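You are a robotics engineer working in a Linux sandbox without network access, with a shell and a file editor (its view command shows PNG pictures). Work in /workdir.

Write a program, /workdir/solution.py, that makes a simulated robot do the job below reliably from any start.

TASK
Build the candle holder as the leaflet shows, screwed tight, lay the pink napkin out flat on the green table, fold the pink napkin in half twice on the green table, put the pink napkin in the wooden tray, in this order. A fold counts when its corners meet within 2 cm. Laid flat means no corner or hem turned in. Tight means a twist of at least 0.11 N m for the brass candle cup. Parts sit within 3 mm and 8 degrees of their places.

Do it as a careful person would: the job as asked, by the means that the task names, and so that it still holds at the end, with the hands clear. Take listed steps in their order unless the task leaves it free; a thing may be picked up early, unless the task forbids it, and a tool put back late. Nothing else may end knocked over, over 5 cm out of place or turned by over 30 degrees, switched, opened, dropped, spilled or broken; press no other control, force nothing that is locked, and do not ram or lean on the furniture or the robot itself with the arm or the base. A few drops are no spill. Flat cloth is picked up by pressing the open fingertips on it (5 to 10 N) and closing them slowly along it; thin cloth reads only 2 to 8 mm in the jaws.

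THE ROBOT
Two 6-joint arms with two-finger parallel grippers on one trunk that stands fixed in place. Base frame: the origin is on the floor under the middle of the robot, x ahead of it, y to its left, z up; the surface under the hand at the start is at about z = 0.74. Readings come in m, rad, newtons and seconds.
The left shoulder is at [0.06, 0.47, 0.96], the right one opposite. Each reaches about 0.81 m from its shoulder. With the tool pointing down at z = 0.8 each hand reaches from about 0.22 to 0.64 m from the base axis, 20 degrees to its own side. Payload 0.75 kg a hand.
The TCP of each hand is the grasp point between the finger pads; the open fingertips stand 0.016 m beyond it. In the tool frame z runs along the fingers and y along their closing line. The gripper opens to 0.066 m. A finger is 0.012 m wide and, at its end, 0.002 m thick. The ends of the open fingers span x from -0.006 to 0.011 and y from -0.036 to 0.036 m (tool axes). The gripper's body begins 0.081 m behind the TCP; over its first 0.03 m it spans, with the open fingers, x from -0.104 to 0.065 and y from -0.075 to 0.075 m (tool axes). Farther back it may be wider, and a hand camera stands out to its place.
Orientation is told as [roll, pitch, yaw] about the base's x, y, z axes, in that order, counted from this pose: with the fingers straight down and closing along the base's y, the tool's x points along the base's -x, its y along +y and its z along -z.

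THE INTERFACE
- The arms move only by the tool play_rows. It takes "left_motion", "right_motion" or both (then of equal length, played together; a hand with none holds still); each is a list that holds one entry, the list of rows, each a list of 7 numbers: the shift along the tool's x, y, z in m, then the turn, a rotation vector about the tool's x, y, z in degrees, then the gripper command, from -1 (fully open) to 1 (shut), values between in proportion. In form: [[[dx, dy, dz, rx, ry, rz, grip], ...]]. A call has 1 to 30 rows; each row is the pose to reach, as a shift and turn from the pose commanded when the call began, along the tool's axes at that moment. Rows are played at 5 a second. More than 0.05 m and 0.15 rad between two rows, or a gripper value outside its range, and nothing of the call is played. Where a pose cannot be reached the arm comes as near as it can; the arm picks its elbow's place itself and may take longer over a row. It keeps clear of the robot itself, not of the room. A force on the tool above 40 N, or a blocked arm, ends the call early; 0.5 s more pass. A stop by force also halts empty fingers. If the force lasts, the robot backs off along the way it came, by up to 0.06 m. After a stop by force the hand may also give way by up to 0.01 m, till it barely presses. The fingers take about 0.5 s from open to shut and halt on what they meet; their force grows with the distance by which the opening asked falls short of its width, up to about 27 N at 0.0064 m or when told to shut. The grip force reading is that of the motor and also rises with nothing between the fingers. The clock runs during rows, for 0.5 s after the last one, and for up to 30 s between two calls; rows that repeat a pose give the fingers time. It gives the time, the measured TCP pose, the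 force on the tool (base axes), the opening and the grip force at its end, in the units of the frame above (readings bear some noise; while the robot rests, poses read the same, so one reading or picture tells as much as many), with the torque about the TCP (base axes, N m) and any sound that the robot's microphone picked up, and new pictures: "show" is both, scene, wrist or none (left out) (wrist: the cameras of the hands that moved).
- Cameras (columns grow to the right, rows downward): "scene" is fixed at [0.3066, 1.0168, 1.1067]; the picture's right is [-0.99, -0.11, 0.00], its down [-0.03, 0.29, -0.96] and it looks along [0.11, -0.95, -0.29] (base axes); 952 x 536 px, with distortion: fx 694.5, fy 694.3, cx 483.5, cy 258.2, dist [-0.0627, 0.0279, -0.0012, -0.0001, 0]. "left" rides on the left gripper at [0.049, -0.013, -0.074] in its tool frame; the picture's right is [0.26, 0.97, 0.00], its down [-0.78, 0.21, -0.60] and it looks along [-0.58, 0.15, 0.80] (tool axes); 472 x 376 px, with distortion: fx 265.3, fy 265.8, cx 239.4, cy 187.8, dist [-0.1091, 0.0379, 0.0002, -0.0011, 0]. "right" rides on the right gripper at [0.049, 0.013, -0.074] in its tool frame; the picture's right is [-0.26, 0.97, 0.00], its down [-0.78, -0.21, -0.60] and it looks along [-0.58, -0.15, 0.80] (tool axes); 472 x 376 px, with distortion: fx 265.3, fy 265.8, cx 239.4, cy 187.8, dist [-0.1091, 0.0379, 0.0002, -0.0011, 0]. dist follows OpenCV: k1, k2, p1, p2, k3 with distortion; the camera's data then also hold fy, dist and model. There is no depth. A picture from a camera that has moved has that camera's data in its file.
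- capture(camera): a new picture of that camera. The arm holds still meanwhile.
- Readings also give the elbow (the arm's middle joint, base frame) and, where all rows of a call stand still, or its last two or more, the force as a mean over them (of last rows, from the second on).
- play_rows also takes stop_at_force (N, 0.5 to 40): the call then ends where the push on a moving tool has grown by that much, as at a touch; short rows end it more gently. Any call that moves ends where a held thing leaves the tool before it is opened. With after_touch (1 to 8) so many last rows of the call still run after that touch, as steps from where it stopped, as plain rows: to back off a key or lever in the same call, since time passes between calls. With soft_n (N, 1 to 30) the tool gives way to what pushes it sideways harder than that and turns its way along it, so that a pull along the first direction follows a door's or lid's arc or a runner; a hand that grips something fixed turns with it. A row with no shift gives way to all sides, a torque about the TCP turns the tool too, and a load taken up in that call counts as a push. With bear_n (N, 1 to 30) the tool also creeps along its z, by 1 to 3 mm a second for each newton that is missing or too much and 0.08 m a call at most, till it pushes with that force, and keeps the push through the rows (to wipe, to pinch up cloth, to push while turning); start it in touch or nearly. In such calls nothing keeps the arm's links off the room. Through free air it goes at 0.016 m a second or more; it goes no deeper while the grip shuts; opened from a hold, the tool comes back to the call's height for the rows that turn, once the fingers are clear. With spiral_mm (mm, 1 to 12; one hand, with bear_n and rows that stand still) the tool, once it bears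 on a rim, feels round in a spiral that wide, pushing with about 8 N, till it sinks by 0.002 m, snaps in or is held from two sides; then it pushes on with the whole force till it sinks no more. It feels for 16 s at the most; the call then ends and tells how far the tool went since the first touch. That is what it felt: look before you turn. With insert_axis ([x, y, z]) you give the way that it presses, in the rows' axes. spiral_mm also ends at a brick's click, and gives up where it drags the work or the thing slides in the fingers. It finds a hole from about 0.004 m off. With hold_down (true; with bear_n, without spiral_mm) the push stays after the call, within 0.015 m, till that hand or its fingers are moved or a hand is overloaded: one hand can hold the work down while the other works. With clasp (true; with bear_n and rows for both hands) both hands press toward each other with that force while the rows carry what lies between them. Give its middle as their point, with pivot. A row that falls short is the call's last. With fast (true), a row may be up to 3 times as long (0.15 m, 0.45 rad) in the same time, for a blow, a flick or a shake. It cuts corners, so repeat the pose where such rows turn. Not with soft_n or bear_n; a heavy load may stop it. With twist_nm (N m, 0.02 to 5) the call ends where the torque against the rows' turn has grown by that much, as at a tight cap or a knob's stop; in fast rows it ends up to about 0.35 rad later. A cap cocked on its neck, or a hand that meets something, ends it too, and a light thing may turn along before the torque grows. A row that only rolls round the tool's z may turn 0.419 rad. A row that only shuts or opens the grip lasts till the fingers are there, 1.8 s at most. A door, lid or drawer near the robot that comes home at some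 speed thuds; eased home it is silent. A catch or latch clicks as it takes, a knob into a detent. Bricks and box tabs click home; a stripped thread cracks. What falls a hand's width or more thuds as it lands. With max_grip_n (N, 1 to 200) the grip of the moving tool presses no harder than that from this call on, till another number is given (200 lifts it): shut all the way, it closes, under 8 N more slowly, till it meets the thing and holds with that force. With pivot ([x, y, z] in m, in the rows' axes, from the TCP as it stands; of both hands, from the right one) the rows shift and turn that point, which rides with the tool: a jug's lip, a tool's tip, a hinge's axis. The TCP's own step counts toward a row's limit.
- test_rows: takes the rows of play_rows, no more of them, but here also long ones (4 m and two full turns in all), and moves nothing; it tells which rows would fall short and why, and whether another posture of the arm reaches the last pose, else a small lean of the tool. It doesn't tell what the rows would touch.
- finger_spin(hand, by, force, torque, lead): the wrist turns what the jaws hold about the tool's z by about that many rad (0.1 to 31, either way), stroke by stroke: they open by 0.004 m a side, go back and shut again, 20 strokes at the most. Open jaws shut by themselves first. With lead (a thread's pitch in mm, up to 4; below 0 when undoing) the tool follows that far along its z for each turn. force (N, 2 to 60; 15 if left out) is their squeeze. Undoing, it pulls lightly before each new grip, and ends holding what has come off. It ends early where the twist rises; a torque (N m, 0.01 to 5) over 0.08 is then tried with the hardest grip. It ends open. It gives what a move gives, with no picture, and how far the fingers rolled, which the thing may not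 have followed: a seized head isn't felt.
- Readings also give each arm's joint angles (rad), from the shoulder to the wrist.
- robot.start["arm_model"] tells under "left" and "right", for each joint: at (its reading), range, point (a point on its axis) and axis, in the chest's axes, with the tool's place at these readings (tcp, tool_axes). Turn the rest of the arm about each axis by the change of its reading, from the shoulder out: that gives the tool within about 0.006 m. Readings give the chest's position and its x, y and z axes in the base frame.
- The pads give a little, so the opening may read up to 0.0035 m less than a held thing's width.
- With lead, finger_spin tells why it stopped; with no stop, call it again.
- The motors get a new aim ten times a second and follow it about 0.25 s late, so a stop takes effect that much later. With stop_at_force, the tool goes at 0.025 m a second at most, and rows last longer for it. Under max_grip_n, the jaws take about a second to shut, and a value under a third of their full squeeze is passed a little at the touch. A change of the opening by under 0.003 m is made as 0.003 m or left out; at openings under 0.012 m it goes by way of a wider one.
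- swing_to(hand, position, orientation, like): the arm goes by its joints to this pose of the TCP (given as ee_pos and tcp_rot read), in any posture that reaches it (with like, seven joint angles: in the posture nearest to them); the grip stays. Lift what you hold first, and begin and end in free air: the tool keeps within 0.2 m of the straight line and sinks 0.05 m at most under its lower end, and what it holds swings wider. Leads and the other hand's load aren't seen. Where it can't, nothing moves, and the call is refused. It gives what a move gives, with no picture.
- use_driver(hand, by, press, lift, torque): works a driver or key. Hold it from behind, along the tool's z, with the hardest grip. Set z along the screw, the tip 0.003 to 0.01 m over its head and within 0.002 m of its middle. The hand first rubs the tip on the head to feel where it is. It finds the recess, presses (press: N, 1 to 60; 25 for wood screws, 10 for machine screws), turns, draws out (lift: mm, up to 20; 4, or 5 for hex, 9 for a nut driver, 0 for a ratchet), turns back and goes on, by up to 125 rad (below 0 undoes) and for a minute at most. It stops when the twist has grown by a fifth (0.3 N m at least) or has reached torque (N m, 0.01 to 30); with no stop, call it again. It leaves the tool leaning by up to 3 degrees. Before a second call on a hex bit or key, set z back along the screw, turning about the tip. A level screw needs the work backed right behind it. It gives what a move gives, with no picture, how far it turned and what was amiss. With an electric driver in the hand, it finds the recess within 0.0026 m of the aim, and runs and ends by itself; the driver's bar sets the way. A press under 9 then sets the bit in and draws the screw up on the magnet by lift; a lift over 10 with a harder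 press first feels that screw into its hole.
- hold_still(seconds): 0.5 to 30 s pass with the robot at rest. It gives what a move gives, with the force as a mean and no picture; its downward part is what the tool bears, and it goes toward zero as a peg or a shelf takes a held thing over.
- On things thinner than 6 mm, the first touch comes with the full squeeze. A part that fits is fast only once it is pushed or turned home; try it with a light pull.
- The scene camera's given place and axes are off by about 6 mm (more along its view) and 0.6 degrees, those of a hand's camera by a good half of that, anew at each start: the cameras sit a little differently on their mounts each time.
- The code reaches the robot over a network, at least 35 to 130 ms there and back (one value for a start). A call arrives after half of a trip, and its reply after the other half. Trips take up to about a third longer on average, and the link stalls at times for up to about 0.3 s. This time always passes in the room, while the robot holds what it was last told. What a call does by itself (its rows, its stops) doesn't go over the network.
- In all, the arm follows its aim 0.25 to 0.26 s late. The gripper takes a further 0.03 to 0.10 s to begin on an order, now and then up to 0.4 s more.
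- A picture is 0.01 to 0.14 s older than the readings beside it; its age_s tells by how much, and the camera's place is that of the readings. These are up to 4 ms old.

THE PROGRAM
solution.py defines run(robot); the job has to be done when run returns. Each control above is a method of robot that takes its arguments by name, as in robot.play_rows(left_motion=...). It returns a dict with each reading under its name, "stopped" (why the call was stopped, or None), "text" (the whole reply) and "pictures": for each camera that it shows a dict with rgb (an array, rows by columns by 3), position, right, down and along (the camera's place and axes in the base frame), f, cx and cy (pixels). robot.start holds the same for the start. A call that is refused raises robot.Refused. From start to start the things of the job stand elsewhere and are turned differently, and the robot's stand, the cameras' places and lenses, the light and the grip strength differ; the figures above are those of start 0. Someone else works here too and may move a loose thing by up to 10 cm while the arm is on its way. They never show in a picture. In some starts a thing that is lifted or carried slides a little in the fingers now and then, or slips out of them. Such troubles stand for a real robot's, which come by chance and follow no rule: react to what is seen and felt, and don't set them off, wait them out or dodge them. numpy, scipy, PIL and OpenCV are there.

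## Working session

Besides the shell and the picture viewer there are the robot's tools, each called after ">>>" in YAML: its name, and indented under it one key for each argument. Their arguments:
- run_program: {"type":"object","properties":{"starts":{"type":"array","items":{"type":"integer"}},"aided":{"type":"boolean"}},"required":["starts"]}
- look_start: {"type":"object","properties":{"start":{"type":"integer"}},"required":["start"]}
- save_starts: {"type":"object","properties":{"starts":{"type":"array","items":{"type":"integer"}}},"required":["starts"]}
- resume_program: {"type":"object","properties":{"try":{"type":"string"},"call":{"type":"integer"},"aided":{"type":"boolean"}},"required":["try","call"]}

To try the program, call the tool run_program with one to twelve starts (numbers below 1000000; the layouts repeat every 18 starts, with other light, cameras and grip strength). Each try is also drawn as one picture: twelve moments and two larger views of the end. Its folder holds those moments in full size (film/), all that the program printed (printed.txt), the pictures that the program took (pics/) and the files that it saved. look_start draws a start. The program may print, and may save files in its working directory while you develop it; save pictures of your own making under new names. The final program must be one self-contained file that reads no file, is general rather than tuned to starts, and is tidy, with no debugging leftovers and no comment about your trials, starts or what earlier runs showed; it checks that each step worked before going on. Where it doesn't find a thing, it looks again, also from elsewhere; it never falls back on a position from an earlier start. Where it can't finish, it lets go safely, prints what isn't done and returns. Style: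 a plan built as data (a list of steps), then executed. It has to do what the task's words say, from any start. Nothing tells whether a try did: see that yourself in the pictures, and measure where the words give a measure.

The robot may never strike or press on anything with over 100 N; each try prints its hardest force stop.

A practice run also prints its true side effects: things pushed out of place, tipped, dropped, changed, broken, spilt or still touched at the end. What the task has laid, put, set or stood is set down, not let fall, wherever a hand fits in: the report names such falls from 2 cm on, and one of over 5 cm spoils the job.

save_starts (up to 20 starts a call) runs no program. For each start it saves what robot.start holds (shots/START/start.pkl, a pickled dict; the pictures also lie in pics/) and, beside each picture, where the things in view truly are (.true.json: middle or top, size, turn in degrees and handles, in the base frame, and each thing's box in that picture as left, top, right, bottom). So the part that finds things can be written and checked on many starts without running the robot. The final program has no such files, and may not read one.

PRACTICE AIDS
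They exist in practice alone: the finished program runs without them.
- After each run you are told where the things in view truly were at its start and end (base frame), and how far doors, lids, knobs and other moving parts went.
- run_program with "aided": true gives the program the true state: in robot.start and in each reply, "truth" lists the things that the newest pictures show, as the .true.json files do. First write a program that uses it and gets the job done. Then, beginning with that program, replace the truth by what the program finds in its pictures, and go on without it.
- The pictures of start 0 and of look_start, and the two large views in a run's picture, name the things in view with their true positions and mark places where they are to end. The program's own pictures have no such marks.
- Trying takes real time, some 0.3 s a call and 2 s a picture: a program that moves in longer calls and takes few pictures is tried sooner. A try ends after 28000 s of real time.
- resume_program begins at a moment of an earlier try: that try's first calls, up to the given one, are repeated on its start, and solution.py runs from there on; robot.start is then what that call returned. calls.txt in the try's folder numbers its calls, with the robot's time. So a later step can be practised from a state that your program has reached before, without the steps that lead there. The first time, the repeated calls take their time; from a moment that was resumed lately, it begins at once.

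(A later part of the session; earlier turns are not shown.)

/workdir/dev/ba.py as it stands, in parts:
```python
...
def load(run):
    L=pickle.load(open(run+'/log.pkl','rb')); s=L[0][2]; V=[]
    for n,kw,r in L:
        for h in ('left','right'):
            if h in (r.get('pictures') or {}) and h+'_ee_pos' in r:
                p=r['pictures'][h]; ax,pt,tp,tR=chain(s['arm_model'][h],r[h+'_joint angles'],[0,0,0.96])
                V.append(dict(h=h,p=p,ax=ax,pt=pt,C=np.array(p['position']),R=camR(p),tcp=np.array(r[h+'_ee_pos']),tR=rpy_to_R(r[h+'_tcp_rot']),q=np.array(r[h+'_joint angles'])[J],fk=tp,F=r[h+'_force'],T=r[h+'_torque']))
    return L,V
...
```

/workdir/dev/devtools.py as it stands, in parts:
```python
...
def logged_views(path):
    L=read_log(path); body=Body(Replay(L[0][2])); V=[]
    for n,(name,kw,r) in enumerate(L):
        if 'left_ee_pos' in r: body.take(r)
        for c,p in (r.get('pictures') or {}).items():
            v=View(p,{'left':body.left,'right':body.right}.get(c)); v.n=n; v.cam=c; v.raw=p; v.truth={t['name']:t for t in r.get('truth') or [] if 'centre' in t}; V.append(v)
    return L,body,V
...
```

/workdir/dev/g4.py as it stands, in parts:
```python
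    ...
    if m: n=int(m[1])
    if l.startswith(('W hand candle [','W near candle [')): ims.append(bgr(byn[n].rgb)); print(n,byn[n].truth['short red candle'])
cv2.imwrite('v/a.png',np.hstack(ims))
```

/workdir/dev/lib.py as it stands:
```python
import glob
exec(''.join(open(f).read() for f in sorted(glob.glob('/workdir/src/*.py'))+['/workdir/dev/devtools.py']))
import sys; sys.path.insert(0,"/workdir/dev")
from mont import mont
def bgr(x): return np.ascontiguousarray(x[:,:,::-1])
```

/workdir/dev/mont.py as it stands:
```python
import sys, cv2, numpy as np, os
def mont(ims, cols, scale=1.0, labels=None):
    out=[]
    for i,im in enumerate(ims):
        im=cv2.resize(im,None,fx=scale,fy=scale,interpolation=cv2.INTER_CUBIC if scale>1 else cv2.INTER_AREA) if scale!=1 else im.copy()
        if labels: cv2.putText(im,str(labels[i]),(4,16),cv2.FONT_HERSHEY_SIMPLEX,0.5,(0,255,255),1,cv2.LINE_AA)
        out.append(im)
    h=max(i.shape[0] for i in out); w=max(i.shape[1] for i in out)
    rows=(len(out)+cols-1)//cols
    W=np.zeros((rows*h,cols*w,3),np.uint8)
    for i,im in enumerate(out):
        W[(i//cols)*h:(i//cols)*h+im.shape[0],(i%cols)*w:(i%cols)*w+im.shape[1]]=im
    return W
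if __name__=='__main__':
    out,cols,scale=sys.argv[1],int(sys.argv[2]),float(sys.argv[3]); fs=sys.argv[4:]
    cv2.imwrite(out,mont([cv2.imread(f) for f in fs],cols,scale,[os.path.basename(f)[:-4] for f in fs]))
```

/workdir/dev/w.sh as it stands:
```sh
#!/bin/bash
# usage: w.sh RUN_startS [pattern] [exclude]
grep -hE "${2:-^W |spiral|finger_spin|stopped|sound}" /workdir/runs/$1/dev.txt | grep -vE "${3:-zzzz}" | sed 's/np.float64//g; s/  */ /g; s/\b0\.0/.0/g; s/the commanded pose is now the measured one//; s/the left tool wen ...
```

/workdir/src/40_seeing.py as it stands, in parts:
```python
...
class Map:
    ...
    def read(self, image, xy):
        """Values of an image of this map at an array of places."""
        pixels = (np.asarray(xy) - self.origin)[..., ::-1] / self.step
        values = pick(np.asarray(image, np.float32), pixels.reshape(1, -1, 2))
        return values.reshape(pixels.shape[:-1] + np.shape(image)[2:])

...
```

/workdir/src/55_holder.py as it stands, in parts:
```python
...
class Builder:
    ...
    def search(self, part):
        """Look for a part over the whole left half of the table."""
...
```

View /workdir/v/a.png

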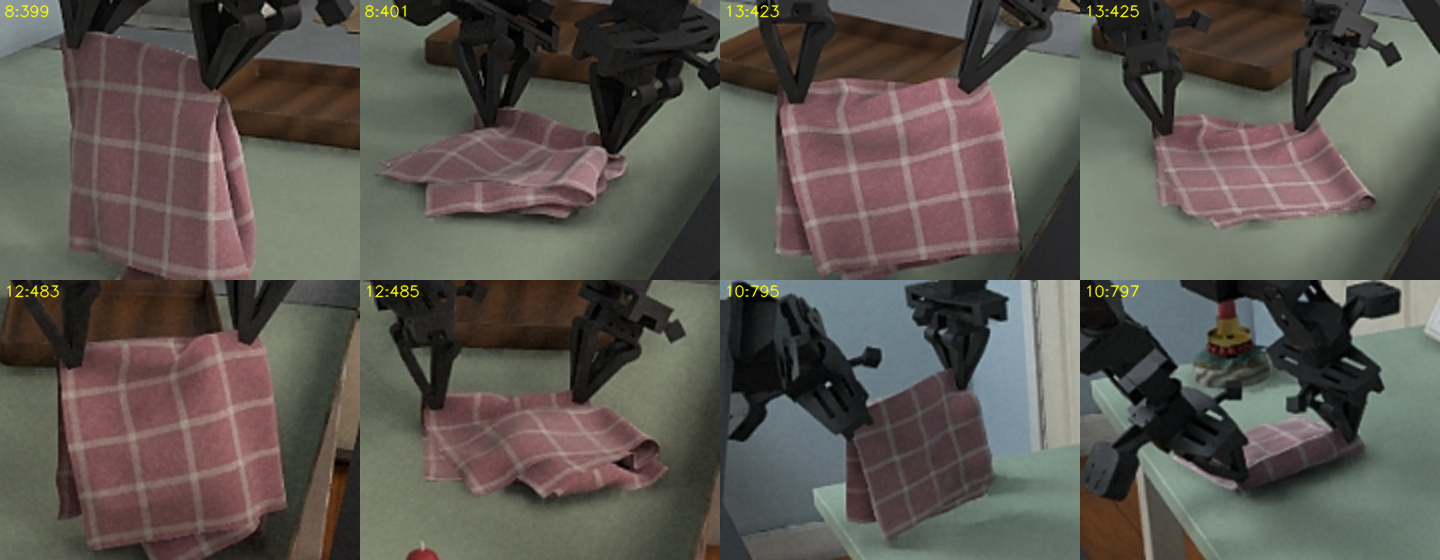

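```bash
cd /workdir; cat > dev/p7.py <<'EOF'
"""history of the corners: how far inside the outline / how high, by place NL NR FR FL"""
import sys,glob,re,numpy as np,cv2
for d in sorted(glob.glob(f'/workdir/runs/{sys.argv[1]}_start*')):
    L=open(d+'/dev.txt').read().split('\n'); op=''; out=[]
    for l in L:
        if l.startswith('W sweep'): op='N' if l.split()[2]=='-1' else 'F'
        elif l.startswith('W square'): op='s'
        elif l.startswith('W untuck'): op='u'
        elif l.startswith('W fold'): op='FOLD'
        elif l.startswith('W AGAIN the fing'): op=op.lower()+'x'
        elif l.startswith('W carried') and min(eval(l[10:l.index(']')+1]))<0.0008: op+='!'
        elif l.startswith('LOOK'):
            m=re.search(r'(True|False) ([\d.]+) ([\d.]+) (\[\[.*)',l)
            if not m or not op or m[1]=='False': continue
            if op=='FOLD' or 'x' in op: out.append(op); op=''; continue
            n=int(l.split()[1]); c=np.array(eval(m[4])); im=cv2.imread(f'{d}/nap{n:03d}.png'); k=((im[...,0]==255)&(im[...,1]==120)).astype(np.uint8)
            hull=cv2.convexHull(cv2.findNonZero(k)); ys,xs=np.nonzero((im[...,0]==0)&(im[...,1]==200)&(im[...,2]==0))
            y=cv2.erode(((im[...,0]==0)&(im[...,1]==255)&(im[...,2]==255)).astype(np.uint8),np.array([[0,1,0],[1,1,1],[0,1,0]],np.uint8)); pts=np.argwhere(cv2.erode(y,np.array([[0,1,0],[1,1,1],[0,1,0]],np.uint8)))[:,::-1]
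            rel=-c[:,1::-1]; best=max(((sum(np.abs(pts-(r+p-r0)).sum(1).min()<4 for r in rel),tuple(p-r0)) for p in pts for r0 in rel),default=(0,(0,0)))[1]
            ins=[cv2.pointPolygonTest(hull,tuple(map(float,r+best)),True) for r in rel]
            order=[int(np.argmax((c[:,:2]-c[:,:2].mean(0))@w)) for w in([-1,1],[-1,-1],[1,-1],[1,1])]
            out.append(f"{op}{n}:{float(m[2])*100:.0f}["+','.join((f'{ins[j]:.0f}' if ins[j]>4 else '')+(f'^{c[j,2]}' if c[j,2]>5 else '') for j in order)+']'); op=''
    if out: print(d.split('start')[1],' '.join(out))
EOF
python3 dev/p7.py 038
```

```text
10 N434:93[,,,^6] s446:99[,,,^7] s458:96[,,,^7] s468:97[^6,,,^7] s480:97[^9,,,^7] FOLD FOLD F537:30[,,5,] N583:33[^7,49,,^7] F603:84[33,,,] nx nx N652:92[12,,^10,] s664:93[10,,^10,] s676:92[10,,^10,] s688:94[15,,^10,] s700:92[12,,^10,] F720:94[,,^6,^8] nx N769:99[,,^6,^6] FOLD FOLD
11 N52:97[,^6,,^6] FOLD F92:50[,,,] N!!!113:35[55,55,,] F134:60[,73,48,38] N158:66[,44,28,27^15] F178:86[27,^7,51,15] N201:87[7,,28,37] s213:90[8,^6,10,46] s225:92[,^6,20,24] s237:88[,,18,54] F258:84[,^6,22,37] nx nx N306:84[,6,14,^11] s318:84[,4,14,^13] s330:94[,,10,^11] s342:94[,,11,^11] s354:93[,,10,^10] fx F388:43[^8,^7,,] N409:92[,,,7^10] s421:92[,,15,^10] s433:92[,,13,] s445:94[,,12,] s457:92[,,11,^6] F477:89[^9,,10,] nx FOLD!!543:28[,^7,^7,48] fx fx F594:60[^17,,65,21] N618:87[18^8,,^17,] s630:87[17^10,,^17,] s642:87[^10,,19^17,] s654:87[19^10,,^17,] F674:91[41,,7^13,] N694:85[24,,^15,] s706:89[13,,5^11,] s718:89[14,,6^11,] s730:93[12,,^7,] s742:94[14,,^8,] F762:92[20,,21,]
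12 N350:80[,18^32,,^10] s362:80[,15,,] F382:97[,,,] nx nx nx N!445:98[,^8,,] s457:100[,^9,,] FOLD FOLD F514:34[^10,5^6,,] N538:78[^15,^9,,15] s550:76[^17,,,] F571:75[,^8,,12] N594:96[,^10,,] s606:97[,^7,,] FOLD FOLD fx fx F692:23[18^20,5,11,18^20] nx nx
13 nx N387:94[,,,^6] s397:100[,,,^6] FOLD FOLD F454:33[,16,16,^7] nx N491:41[^7,^6,^13,^13] F511:60[,,16^12,] N535:70[,^17,27,] fx F569:65[,13,5,] N593:63[,,18,] F613:88[,,9,] N634:87[,^9,22^11,] s646:86[,^9,8,] s658:88[,^7,10,] s670:90[,^8,12,] fx fx
15 N366:68[22,,,] F387:82[,34,55,] N411:75[,24,46,] s423:86[^6,17,38,] s435:90[^6,20,23,] fx F469:92[,24,14,] nx N504:79[^7,7,16,] s516:82[^12,7,7,] fx fx F564:88[^9,5,,] N584:81[,,19^15,] s596:82[^14,,10,] fx F630:88[^17,,,^10] N!!651:61[^9,^9,,^12] F671:93[^13,,,] nx nx
17 nx nx N358:82[,^6,,15] s370:87[,,,13] s382:90[,,,7] F402:80[,^9,,] N425:94[,4^10,,] s437:98[,^10,,] FOLD FOLD F495:40[^7,^7,49,] nx N532:79[6,,26,] s544:90[^7,,31,] s554:88[,,17,] fx F588:86[,,,] N608:76[,^6,12,] s620:93[^6,,9,] s632:97[^6,,9,] FOLD FOLD F690:36[,,,] nx N727:27[,,,] fx F761:37[^18,^12,,^18] N784:78[,,,] s796:92[,,,] s806:90[,^12,^12,] F826:88[30,^12,,] N849:84[,^6,,] s861:87[,^10,^10,] s873:96[,^10,,] s885:92[,^10,^7,] fx
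3 N!427:67[,,,47] fx fx F475:89[7,,,] nx nx N524:94[13,,,] s536:95[12,,,] s546:94[12,,,] s558:95[11,,,] s570:95[11,,,] fx F604:92[14,,,^9] N!!!625:42[11,11,,43] N649:39[24^8,,,42] fx F683:85[9^8,^15,,31] nx
6 nx N508:61[,,,38] fx fx fx fx fx fx
8 N349:95[,6,,] s361:96[,,,] s373:98[,,,] FOLD FOLD F430:58[7,^19,^19,] nx N467:96[8,,,32] s479:95[7,,,31] s489:100[,,,25] s501:98[,,,23] s513:96[,,,24] fx fx F561:98[,,,23] N581:99[,,,25] s591:99[,,,22] s603:97[,,,23] s615:98[,,,23] s627:95[,,,22] F647:89[11,,,26] N667:94[,,,23] s679:97[,,,26] FOLD FOLD
```

```bash
cd /workdir; echo == 2; W=150 dev/w.sh 038_start2 '^W ' | sed -n '/STEP screw/,$p' | head -14; echo == 0; W=170 dev/w.sh 038_start0 '^W |stopped|sound' | sed -n '/STEP screw/,$p'; echo == 4; W=170 dev/w.sh 038_start4 '^W |stopped|sound' | sed -n '/STEP screw/,$p' | tail -9; echo == candle; for s in 3 6 10 8; do W=70 dev/w.sh 038_start$s '^W hand candle \[' | sed 's/W hand candle//' | tr '\n' ' '; echo; done; echo == 13; tail -4 runs/038_start13/dev.txt | cut -c1-260
```

```text
== 2
W STEP screw the candle cup tight
W sight candle cup [0.5525 0.5155] 1.0 0.21 [-.0035 .0035 0. ]
W search candle cup [0.552 0.517] 0.9815624356269836
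W sight candle cup [0.5521 0.5148] 1.0 0.22 [-.0031 .0042 0. ]
W search candle cup [0.555 0.517] 0.9840711355209351
W sight candle cup [0.5519 0.5152] 1.0 0.23 [-.0029 .0038 0. ]
W search candle cup [0.552 0.517] 0.9847627282142639
W sight candle cup [0.5522 0.5152] 1.0 0.21 [-.0032 .0038 0. ]
W search candle cup [0.552 0.517] 0.9834110736846924
W sight candle cup [0.5518 0.5152] 1.0 0.21 [-.0028 .0038 0. ]
W search candle cup [0.552 0.517] 0.9829341769218445
W sight candle cup [0.5519 0.5152] 1.0 0.21 [-.0029 .0038 0. ]
W search candle cup [0.552 0.517] 0.9846282005310059
W sight candle cup [0.5526 0.5152] 1.0 0.21 [-.0036 .0038 0. ]
== 0
W STEP screw the candle cup tight
W sight candle cup [0.4533 0.3094] 1.0 0.91 [.0037 .0046 0. ]
W near candle cup [0.4533 0.3102] 0.9 [0. .0008] [.0037 .0038 0. ]
W touch candle cup [-.0005 .0006 -.0026] [1.6 1.4 7.7]
W grip candle cup .0247 [-4.99 2.58 1.12]
W put candle cup [0.4646 0.3394 0.7381] [2.5 0.5 9. ] [ .0485 .0016 -0.9988]
W sight candle cup [0.4683 0.3387] 1.0 0.91 [.0037 .0053 0. ]
W near candle cup [0.4672 0.3387] 0.9 [-.0011 0. ] [.0048 .0053 0. ]
W touch candle cup [-.0031 .001 -.0034] [-8.9 2.7 6.2]
W grip candle cup .0232 [ 6.84 -2.21 -1.86]
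W hand candle cup [-.0073 -.0006 -0. ] 0.89
 [209] t=242.6 rt=454 play_rows l:6 [0.4672, 0.3437, 0.7868] F[-2.0, 0.5, 0.2] Tz0.03 w0.0 stopped in row 1 (left hand): the held thing left the tool; 
W AGAIN the candle cup has slipped out
W STEP screw the candle cup tight
W stack drip dish [0.417 0.2171] [.001 .0025] 0.92 [.004 .0049 .0475]
W sight candle cup [0.5635 0.2593] .0 0.9 [ .0065 .0037 -.001 ]
W sight candle cup [0.5642 0.2575] .0 0.87 [ .0058 .0055 -.001 ]
W lying candle cup [0.5654 0.2582] [-0.2815 0.9595 0. ] 0.8610837438423645 [.0012 .0007] [ .0292 -0.6436 -0.7648]
W touch candle cup [-.0007 .0001 -.0034] [-10.1 2.4 3.9]
W grip candle cup .0258 [-6.74 1.46 2.98]
W put candle cup [0.5505 0.2661 0.7391] [ 2.3 -0.5 6.6] [-0.1686 -0.7498 -0.6398]
W sight candle cup [0.5492 0.283 ] .0 0.95 [ .0048 .007 -.002 ]
W sight candle cup [0.549 0.2843] .0 0.95 [ .005 .0057 -.002 ]
W lying candle cup [0.5508 0.2832] [.0853 0.9964 0. ] 0.9444251476207016 [ .0018 -.0011] [-.0592 -0.6415 -0.7648]
W touch candle cup [-.0003 .0003 -.0032] [-4.6 1.2 4.8]
W grip candle cup .0258 [-10.79 0.88 4.35]
== 4
W check [.002 .002] 0.66
W above true off [.0002 .0005 .0003] believed [-.0002 .0005 .0042]
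W tried [-.0026 -.0003 -.0062] [-10.2 1.1 4.9]
W turn 2.09 .07 7.8 .061 [0.553 0.473 .052] [102.0, -133.0]
W grip candle cup .0 [-3.06 -0.78 -2.59]
W search candle cup [0.561 0.532] 0.7601834535598755
W AGAIN the candle cup has left the stud
W STEP screw the candle cup tight
W stack drip dish [0.5547 0.5032] [-.0025 0. ] 0.34 [.0063 .0168 .0475]
== candle
 [.0004 .0008 0. ] 0.7  [ .0043 -.001 -0. ] 0.7  [ .0003 -.0005 0. ] 0.65  [ .006 -.0024 0. ] 0.67  [-.0004 .0001 -0. ] 0.67  [ .0051 -.0025 0. ] 0.68  [ .001 .001 -0. ] 0.71  [ .0036 -.0007 0. ] 0.71 
 [-.0022 -.0026 0. ] 0.58  [ .006 -.0037 -.0001] 0.63  [-.0002 .0005 0. ] 0.65  [ .0051 -.0027 -0. ] 0.67  [-.0005 .0007 0. ] 0.65  [ .0054 -.0028 -.0001] 0.67  [-.0007 .0004 -0. ] 0.65  [ .0051 -.0027 -0. ] 0.66  [ .0025 .0005 -0. ] 0.71  [ .0037 -.0002 -0. ] 0.71 
 [-.0017 .0011 0. ] 0.62  [ .0057 -.0021 -0. ] 0.67  [-.0005 -.0012 0. ] 0.65  [ .0036 -.002 -0. ] 0.67  [-.0005 -.0002 0. ] 0.63  [ .0046 -.0031 -0. ] 0.65  [-.0006 .0006 0. ] 0.67  [ .0021 -.0017 -0. ] 0.68 
 [ .0008 -.0004 -0. ] 0.7  [ .003 .0002 -0. ] 0.72 
== 13
W square 0 0.2 (array([0.4019, 0.0987]), 0.04358216532283517)
  [725] t=1129.7 rt=2895 play_rows  l:6 [0.2007, 0.2727, 0.8447] F[4.6, -4.3, -2.2] Tz-0.16 w0.0655 r:6 [0.2494, -0.0222, 0.755] F[-4.4, -9.8, 4.0] Tz0.03 w0.066  left hand out of reach, approached as far as the arm can: row 1 (row 1: the arm would meet the ro
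  [726] t=1131.0 rt=2897 play_rows  l:11 [0.1994, 0.274, 0.845] F[4.8, -5.0, -2.1] Tz-0.12 w0.0 r:11 [0.2513, -0.019, 0.7637] F[-1.3, -3.4, -1.0] Tz0.11 w0.0  left hand out of reach, approached as far as the arm can: row 1 (row 1: the arm would meet the robot'
  [727] t=1132.7 rt=2899 play_rows  l:18 [0.1891, 0.3045, 0.8343] F[3.2, -6.6, -2.4] Tz0.01 w0.0 r:18 [0.253, -0.0153, 0.7679] F[-3.5, -6.6, 0.9] Tz0.1 w0.0  left hand out of reach, approached as far as the arm can: row 5 (row 5: the arm would meet the robot's
```

```bash
cd /workdir; grep -E '^\s+\[72[3-7]\]' runs/038_start13/dev.txt | cut -c1-520 | sed 's/F\[[^]]*\] Tz[^ ]* //g'; grep -h 'out of reach' runs/038_start*/dev.txt | grep -o 'row [0-9]*: [^)]*' | sed 's/row [0-9]*: //' | cut -c1-90 | sort | uniq -c; echo == 4; sed -n '/W tried \[-0.0026 -0.0003/,/W search/p' runs/038_start4/dev.txt | grep -v capture | cut -c1-190 | sed 's/play_rows//; s/rt=[0-9]*//' | head -12; echo == 0; grep -E '^\s+\[(19[89]|20[0-8])\]' runs/038_start0/dev.txt | grep -v capture | cut -c1-110| sed 's/play_rows//; s/rt=[0-9]*//'
```

```text
  [723] capture left
  [724] capture right
  [725] t=1129.7 rt=2895 play_rows  l:6 [0.2007, 0.2727, 0.8447] w0.0655 r:6 [0.2494, -0.0222, 0.755] w0.066  left hand out of reach, approached as far as the arm can: row 1 (row 1: the arm would meet the robot's body; short by 0.029 m and 0.07 rad)
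  [726] t=1131.0 rt=2897 play_rows  l:11 [0.1994, 0.274, 0.845] w0.0 r:11 [0.2513, -0.019, 0.7637] w0.0  left hand out of reach, approached as far as the arm can: row 1 (row 1: the arm would meet the robot's body; short by 0.04 m and 0.035 rad)
  [727] t=1132.7 rt=2899 play_rows  l:18 [0.1891, 0.3045, 0.8343] w0.0 r:18 [0.253, -0.0153, 0.7679] w0.0  left hand out of reach, approached as far as the arm can: row 5 (row 5: the arm would meet the robot's body; short by 0.012 m and 0.017 rad)
     14 joint 2 at its end (1 is at the shoulder
      1 the arm would meet the robot's body; short by 0.012 m and 0.017 rad
      1 the arm would meet the robot's body; short by 0.027 m and 0.017 rad
      1 the arm would meet the robot's body; short by 0.027 m and 0.122 rad
      1 the arm would meet the robot's body; short by 0.029 m and 0.052 rad
      1 the arm would meet the robot's body; short by 0.029 m and 0.07 rad
      1 the arm would meet the robot's body; short by 0.029 m and 0.122 rad
      1 the arm would meet the robot's body; short by 0.029 m and 0.14 rad
      1 the arm would meet the robot's body; short by 0.04 m and 0.035 rad
== 4
W tried [-0.0026 -0.0003 -0.0062] [-10.2   1.1   4.9]
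  [231] t=276.5    l:2 [0.5533, 0.4761, 0.8218] F[-1.4, 1.2, 11.2] Tz-0.08 w0.0249 
  [232] t=282.3   {'twist_nm': 0.08} l:18 [0.556, 0.4784, 0.8214] F[-0.2, 0.9, 7.8] Tz0.07 w0.0246 
W turn 2.09 0.07 7.8 0.061 [0.553 0.473 0.052] [102.0, -133.0]
  [234] t=283.4    l:2 [0.5563, 0.4784, 0.8217] F[-4.7, -0.9, -2.3] Tz-0.11 w0.0246 
  [235] t=284.5    l:2 [0.5575, 0.4785, 0.8221] F[-4.5, 0.3, -2.2] Tz-0.07 w0.0377 
  [236] t=287.5    l:12 [0.5595, 0.4785, 0.8235] F[-5.4, 0.2, -2.0] Tz-0.1 w0.0378 
  [237] t=288.3    l:1 [0.5557, 0.4771, 0.8217] F[12.6, -0.7, -2.1] Tz0.01 w0.0377 
  [238] t=289.1    l:1 [0.5522, 0.4769, 0.8215] F[-5.2, -0.9, -2.8] Tz0.07 w0.0377 
  [239] t=291.0    l:4 [0.5532, 0.478, 0.8222] F[-2.6, -0.6, -2.3] Tz-0.08 w0.0 
W grip candle cup 0.0 [-3.06 -0.78 -2.59]
  [240] t=292.0    l:1 [0.5533, 0.4781, 0.8224] F[-3.2, -0.9, -2.4] Tz-0.05 w0.044 
== 0
  [198] t=231.2    l:2 [0.4714, 0.3435, 0.8] F[1.8, 0.2, 3.1] Tz0.03 w0.0657 
  [200] t=232.4    l:1 [0.4713, 0.3439, 0.7983] F[-1.1, 1.1, 2.8] Tz-0.07 w0.0437 
  [201] t=233.3    l:2 [0.4704, 0.3439, 0.7957] F[3.3, -1.4, 1.7] Tz-0.13 w0.0437 
  [202] t=234.7    l:4 [0.4689, 0.3437, 0.7603] F[1.3, -0.8, 3.8] Tz-0.01 w0.0437 
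  [203] t=235.7    l:2 [0.4677, 0.344, 0.7557] F[-8.9, 2.7, 6.2] Tz0.03 w0.0433 
  [204] t=237.4    l:6 [0.4698, 0.3434, 0.768] F[1.3, 0.0, -5.4] Tz-0.03 w0.0437 
  [205] t=238.2    l:1 [0.4698, 0.3433, 0.7709] F[9.0, -2.6, -5.6] Tz-0.12 w0.0437 
  [206] t=240.3    l:4 [0.4688, 0.3437, 0.7711] F[4.5, -1.3, 0.0] Tz-0.05 w0.0232 
  [208] t=241.3    l:1 [0.4689, 0.3437, 0.7857] F[7.2, -1.2, -6.2] Tz-0.01 w0.0232 
```

```bash
cd /workdir; cat > dev/p8.py <<'EOF'
"""raw pictures: run s:n ..."""
exec(open('/workdir/dev/lib.py').read())
ims=[]; names=[]; C={}
for a in sys.argv[3:]:
    s,n=a.split(':')
    if s not in C: C={s:logged_views(f'runs/{sys.argv[1]}_start{s}')[2]}
    v=[v for v in C[s] if v.n>=int(n) and v.arm][0]; ims.append(bgr(v.rgb)); names.append(f'{s}:{v.n}')
cv2.imwrite('v/a.png',mont(ims,int(sys.argv[2]),0.75,names))
EOF
grep -B1 -m1 'W sight candle cup' runs/038_start2/dev.txt | head -1; n=$(grep -B1 -m1 'W sight candle cup' runs/038_start2/dev.txt | head -1 | grep -o '[0-9]*'); python3 dev/p8.py 038 4 2:$n 0:198 0:207 4:252
```

```text
  [159] capture left
```

View /workdir/v/a.png

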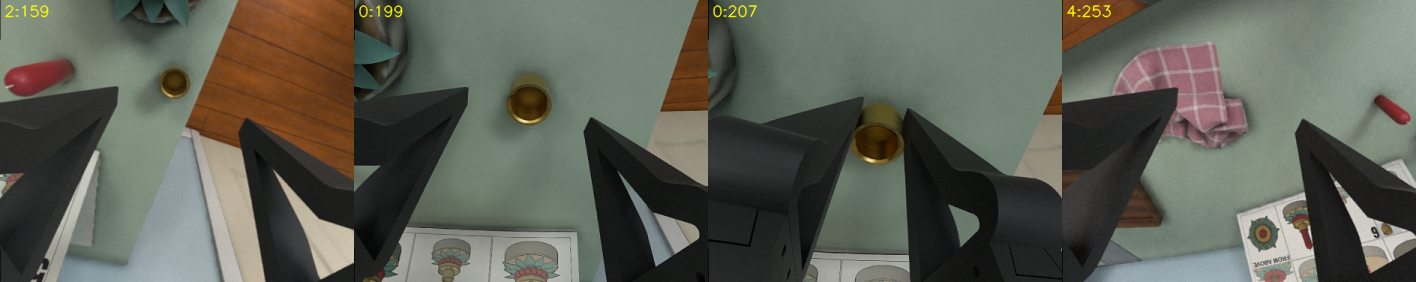

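```bash
cd /workdir; for s in 0 2 3 4 6 8 10 12 13 15 17; do echo -n "$s: "; python3 - $s <<'EOF'
import re,sys
t=open(f'/workdir/runs/038_start{sys.argv[1]}/dev.txt').read()
for p in('leaf collar','berry ring','drip dish','candle cup'):
    print(p[-4:],[round(float(x)*1000,1) for x in re.findall('W hand '+p+r' \[ ?(\S+)',t)],end=' ')
print('w',re.findall(r'W grip candle cup (\S+)',t)[:3],'tight',re.findall(r'W tight (\S+ \S+)',t),len(re.findall('spiral_mm',t)))
EOF
done; grep -H 'joint 2 at its end' runs/038_start*/dev.txt | sed 's/F\[[^]]*\] Tz[^ ]* //g; s/out of reach, approached as far as the arm can//; s/runs.038_//; s/.dev.txt//; s/ t=.*play_rows//; s/joint 2 at its end (1 is at the shoulder)//' | cut -c1-170 | awk 'NR%2==1'; python3 -c "
import pickle;s=pickle.load(open('/workdir/shots/0/start.pkl','rb'));print(s['arm_model']['left']['range'])"
```

```text
0: llar [-3.0, -0.7] ring [-0.4, 0.1] dish [-0.4, -0.1]  cup [-7.3] w ['0.0247', '0.0232', '0.0258'] tight [] 1
2: llar [-0.6, 0.0] ring [1.1, 0.4] dish [2.3, -0.0]  cup [] w [] tight [] 0
3: llar [2.3, -0.6] ring [0.0, 0.5] dish [0.5, 0.4]  cup [-0.0, 0.5] w ['0.0245', '0.0245', '0.0264'] tight ['True -0.12'] 0
4: llar [-2.8, -1.1, -0.8] ring [-1.7, -0.0] dish [0.0, -0.4]  cup [-4.1, 0.4] w ['0.0251', '0.0'] tight [] 1
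6: llar [-0.3, -0.1] ring [-1.5, -0.1] dish [2.1, -0.3]  cup [1.6, -1.6] w ['0.0262', '0.0248', '0.0267'] tight ['True -0.13'] 0
8: llar [1.4, -0.2] ring [1.6, -0.3] dish [2.0, 0.6]  cup [-0.8, -0.1] w ['0.0248', '0.0248', '0.0266'] tight ['True -0.13'] 0
10: llar [-2.0, 0.1] ring [-0.9, 0.1] dish [1.7, 0.3]  cup [-0.8, 0.0] w ['0.0246', '0.0264', '0.0246'] tight ['True -0.21'] 0
12: llar [-0.4, 0.4] ring [0.6, -0.1] dish [0.8, -0.5]  cup [2.1, 0.7] w ['0.0264', '0.0246', '0.0264'] tight ['False 0.15', 'True -0.16'] 1
13: llar [-0.2, -0.9] ring [0.5, 0.0] dish [2.5, -0.0]  cup [4.2, -0.1] w ['0.0246', '0.0246', '0.0266'] tight ['False 0.02', 'True -0.21'] 1
15: llar [0.1, 0.4] ring [1.0, 0.3] dish [0.9, -0.1]  cup [0.3, 0.3] w ['0.0266', '0.0266', '0.0266'] tight ['True -0.13'] 0
17: llar [-1.0, 0.0] ring [-0.8, 0.0] dish [0.9, 0.1]  cup [0.3, -0.3] w ['0.0248', '0.0246', '0.0266'] tight ['True -0.24'] 2
start10:  [563]  l:4 [0.4125, -0.0735, 0.759] w0.0348 r:4 [0.5576, -0.1892, 0.7592] w0.0348  left hand : row 4 (row 4: ; short by 0.008 m and 0.017 rad)
start12:  [696]  l:4 [0.5549, 0.2625, 0.7568] w0.0344 r:4 [0.4871, 0.0511, 0.7565] w0.0348  right hand : row 3 (row 3: ; short by 0.016 m and 0.035 rad)
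start12:  [709]  l:6 [0.557, 0.2747, 0.7644] w0.035 r:6 [0.4736, 0.0708, 0.7729] w0.035  right hand : row 5 (row 5: ; short by 0.015 m and 0.017 rad)
start12:  [722]  l:5 [0.5814, 0.271, 0.8036] w0.035 r:5 [0.4744, 0.0783, 0.8249] w0.035  right hand : row 5 (row 5: ; short by 0.038 m and 0.0 rad)
start12:  [724]  l:4 [0.5484, 0.2861, 0.7574] w0.0348 r:4 [0.471, 0.0702, 0.7684] w0.035  right hand : row 1 (row 1: ; short by 0.011 m and 0.0 rad)
start13:  [674]  l:4 [0.5605, 0.2354, 0.7566] w0.0351 r:4 [0.5527, -0.0033, 0.7579] w0.0349  right hand : row 2 (row 2: ; short by 0.004 m and 0.0 rad)
start13:  [688]  l:4 [0.5594, 0.2591, 0.7567] w0.0347 r:4 [0.5625, 0.0255, 0.7664] w0.0349  right hand : row 1 (row 1: ; short by 0.01 m and 0.0 rad)
[[-3.05433, 3.05433], [-1.81514, 1.22173], [0.0, 0.0], [0.03491, 3.10669], [-3.05433, 3.05433], [-1.8326, 2.19911], [-3.05433, 3.05433]]
```

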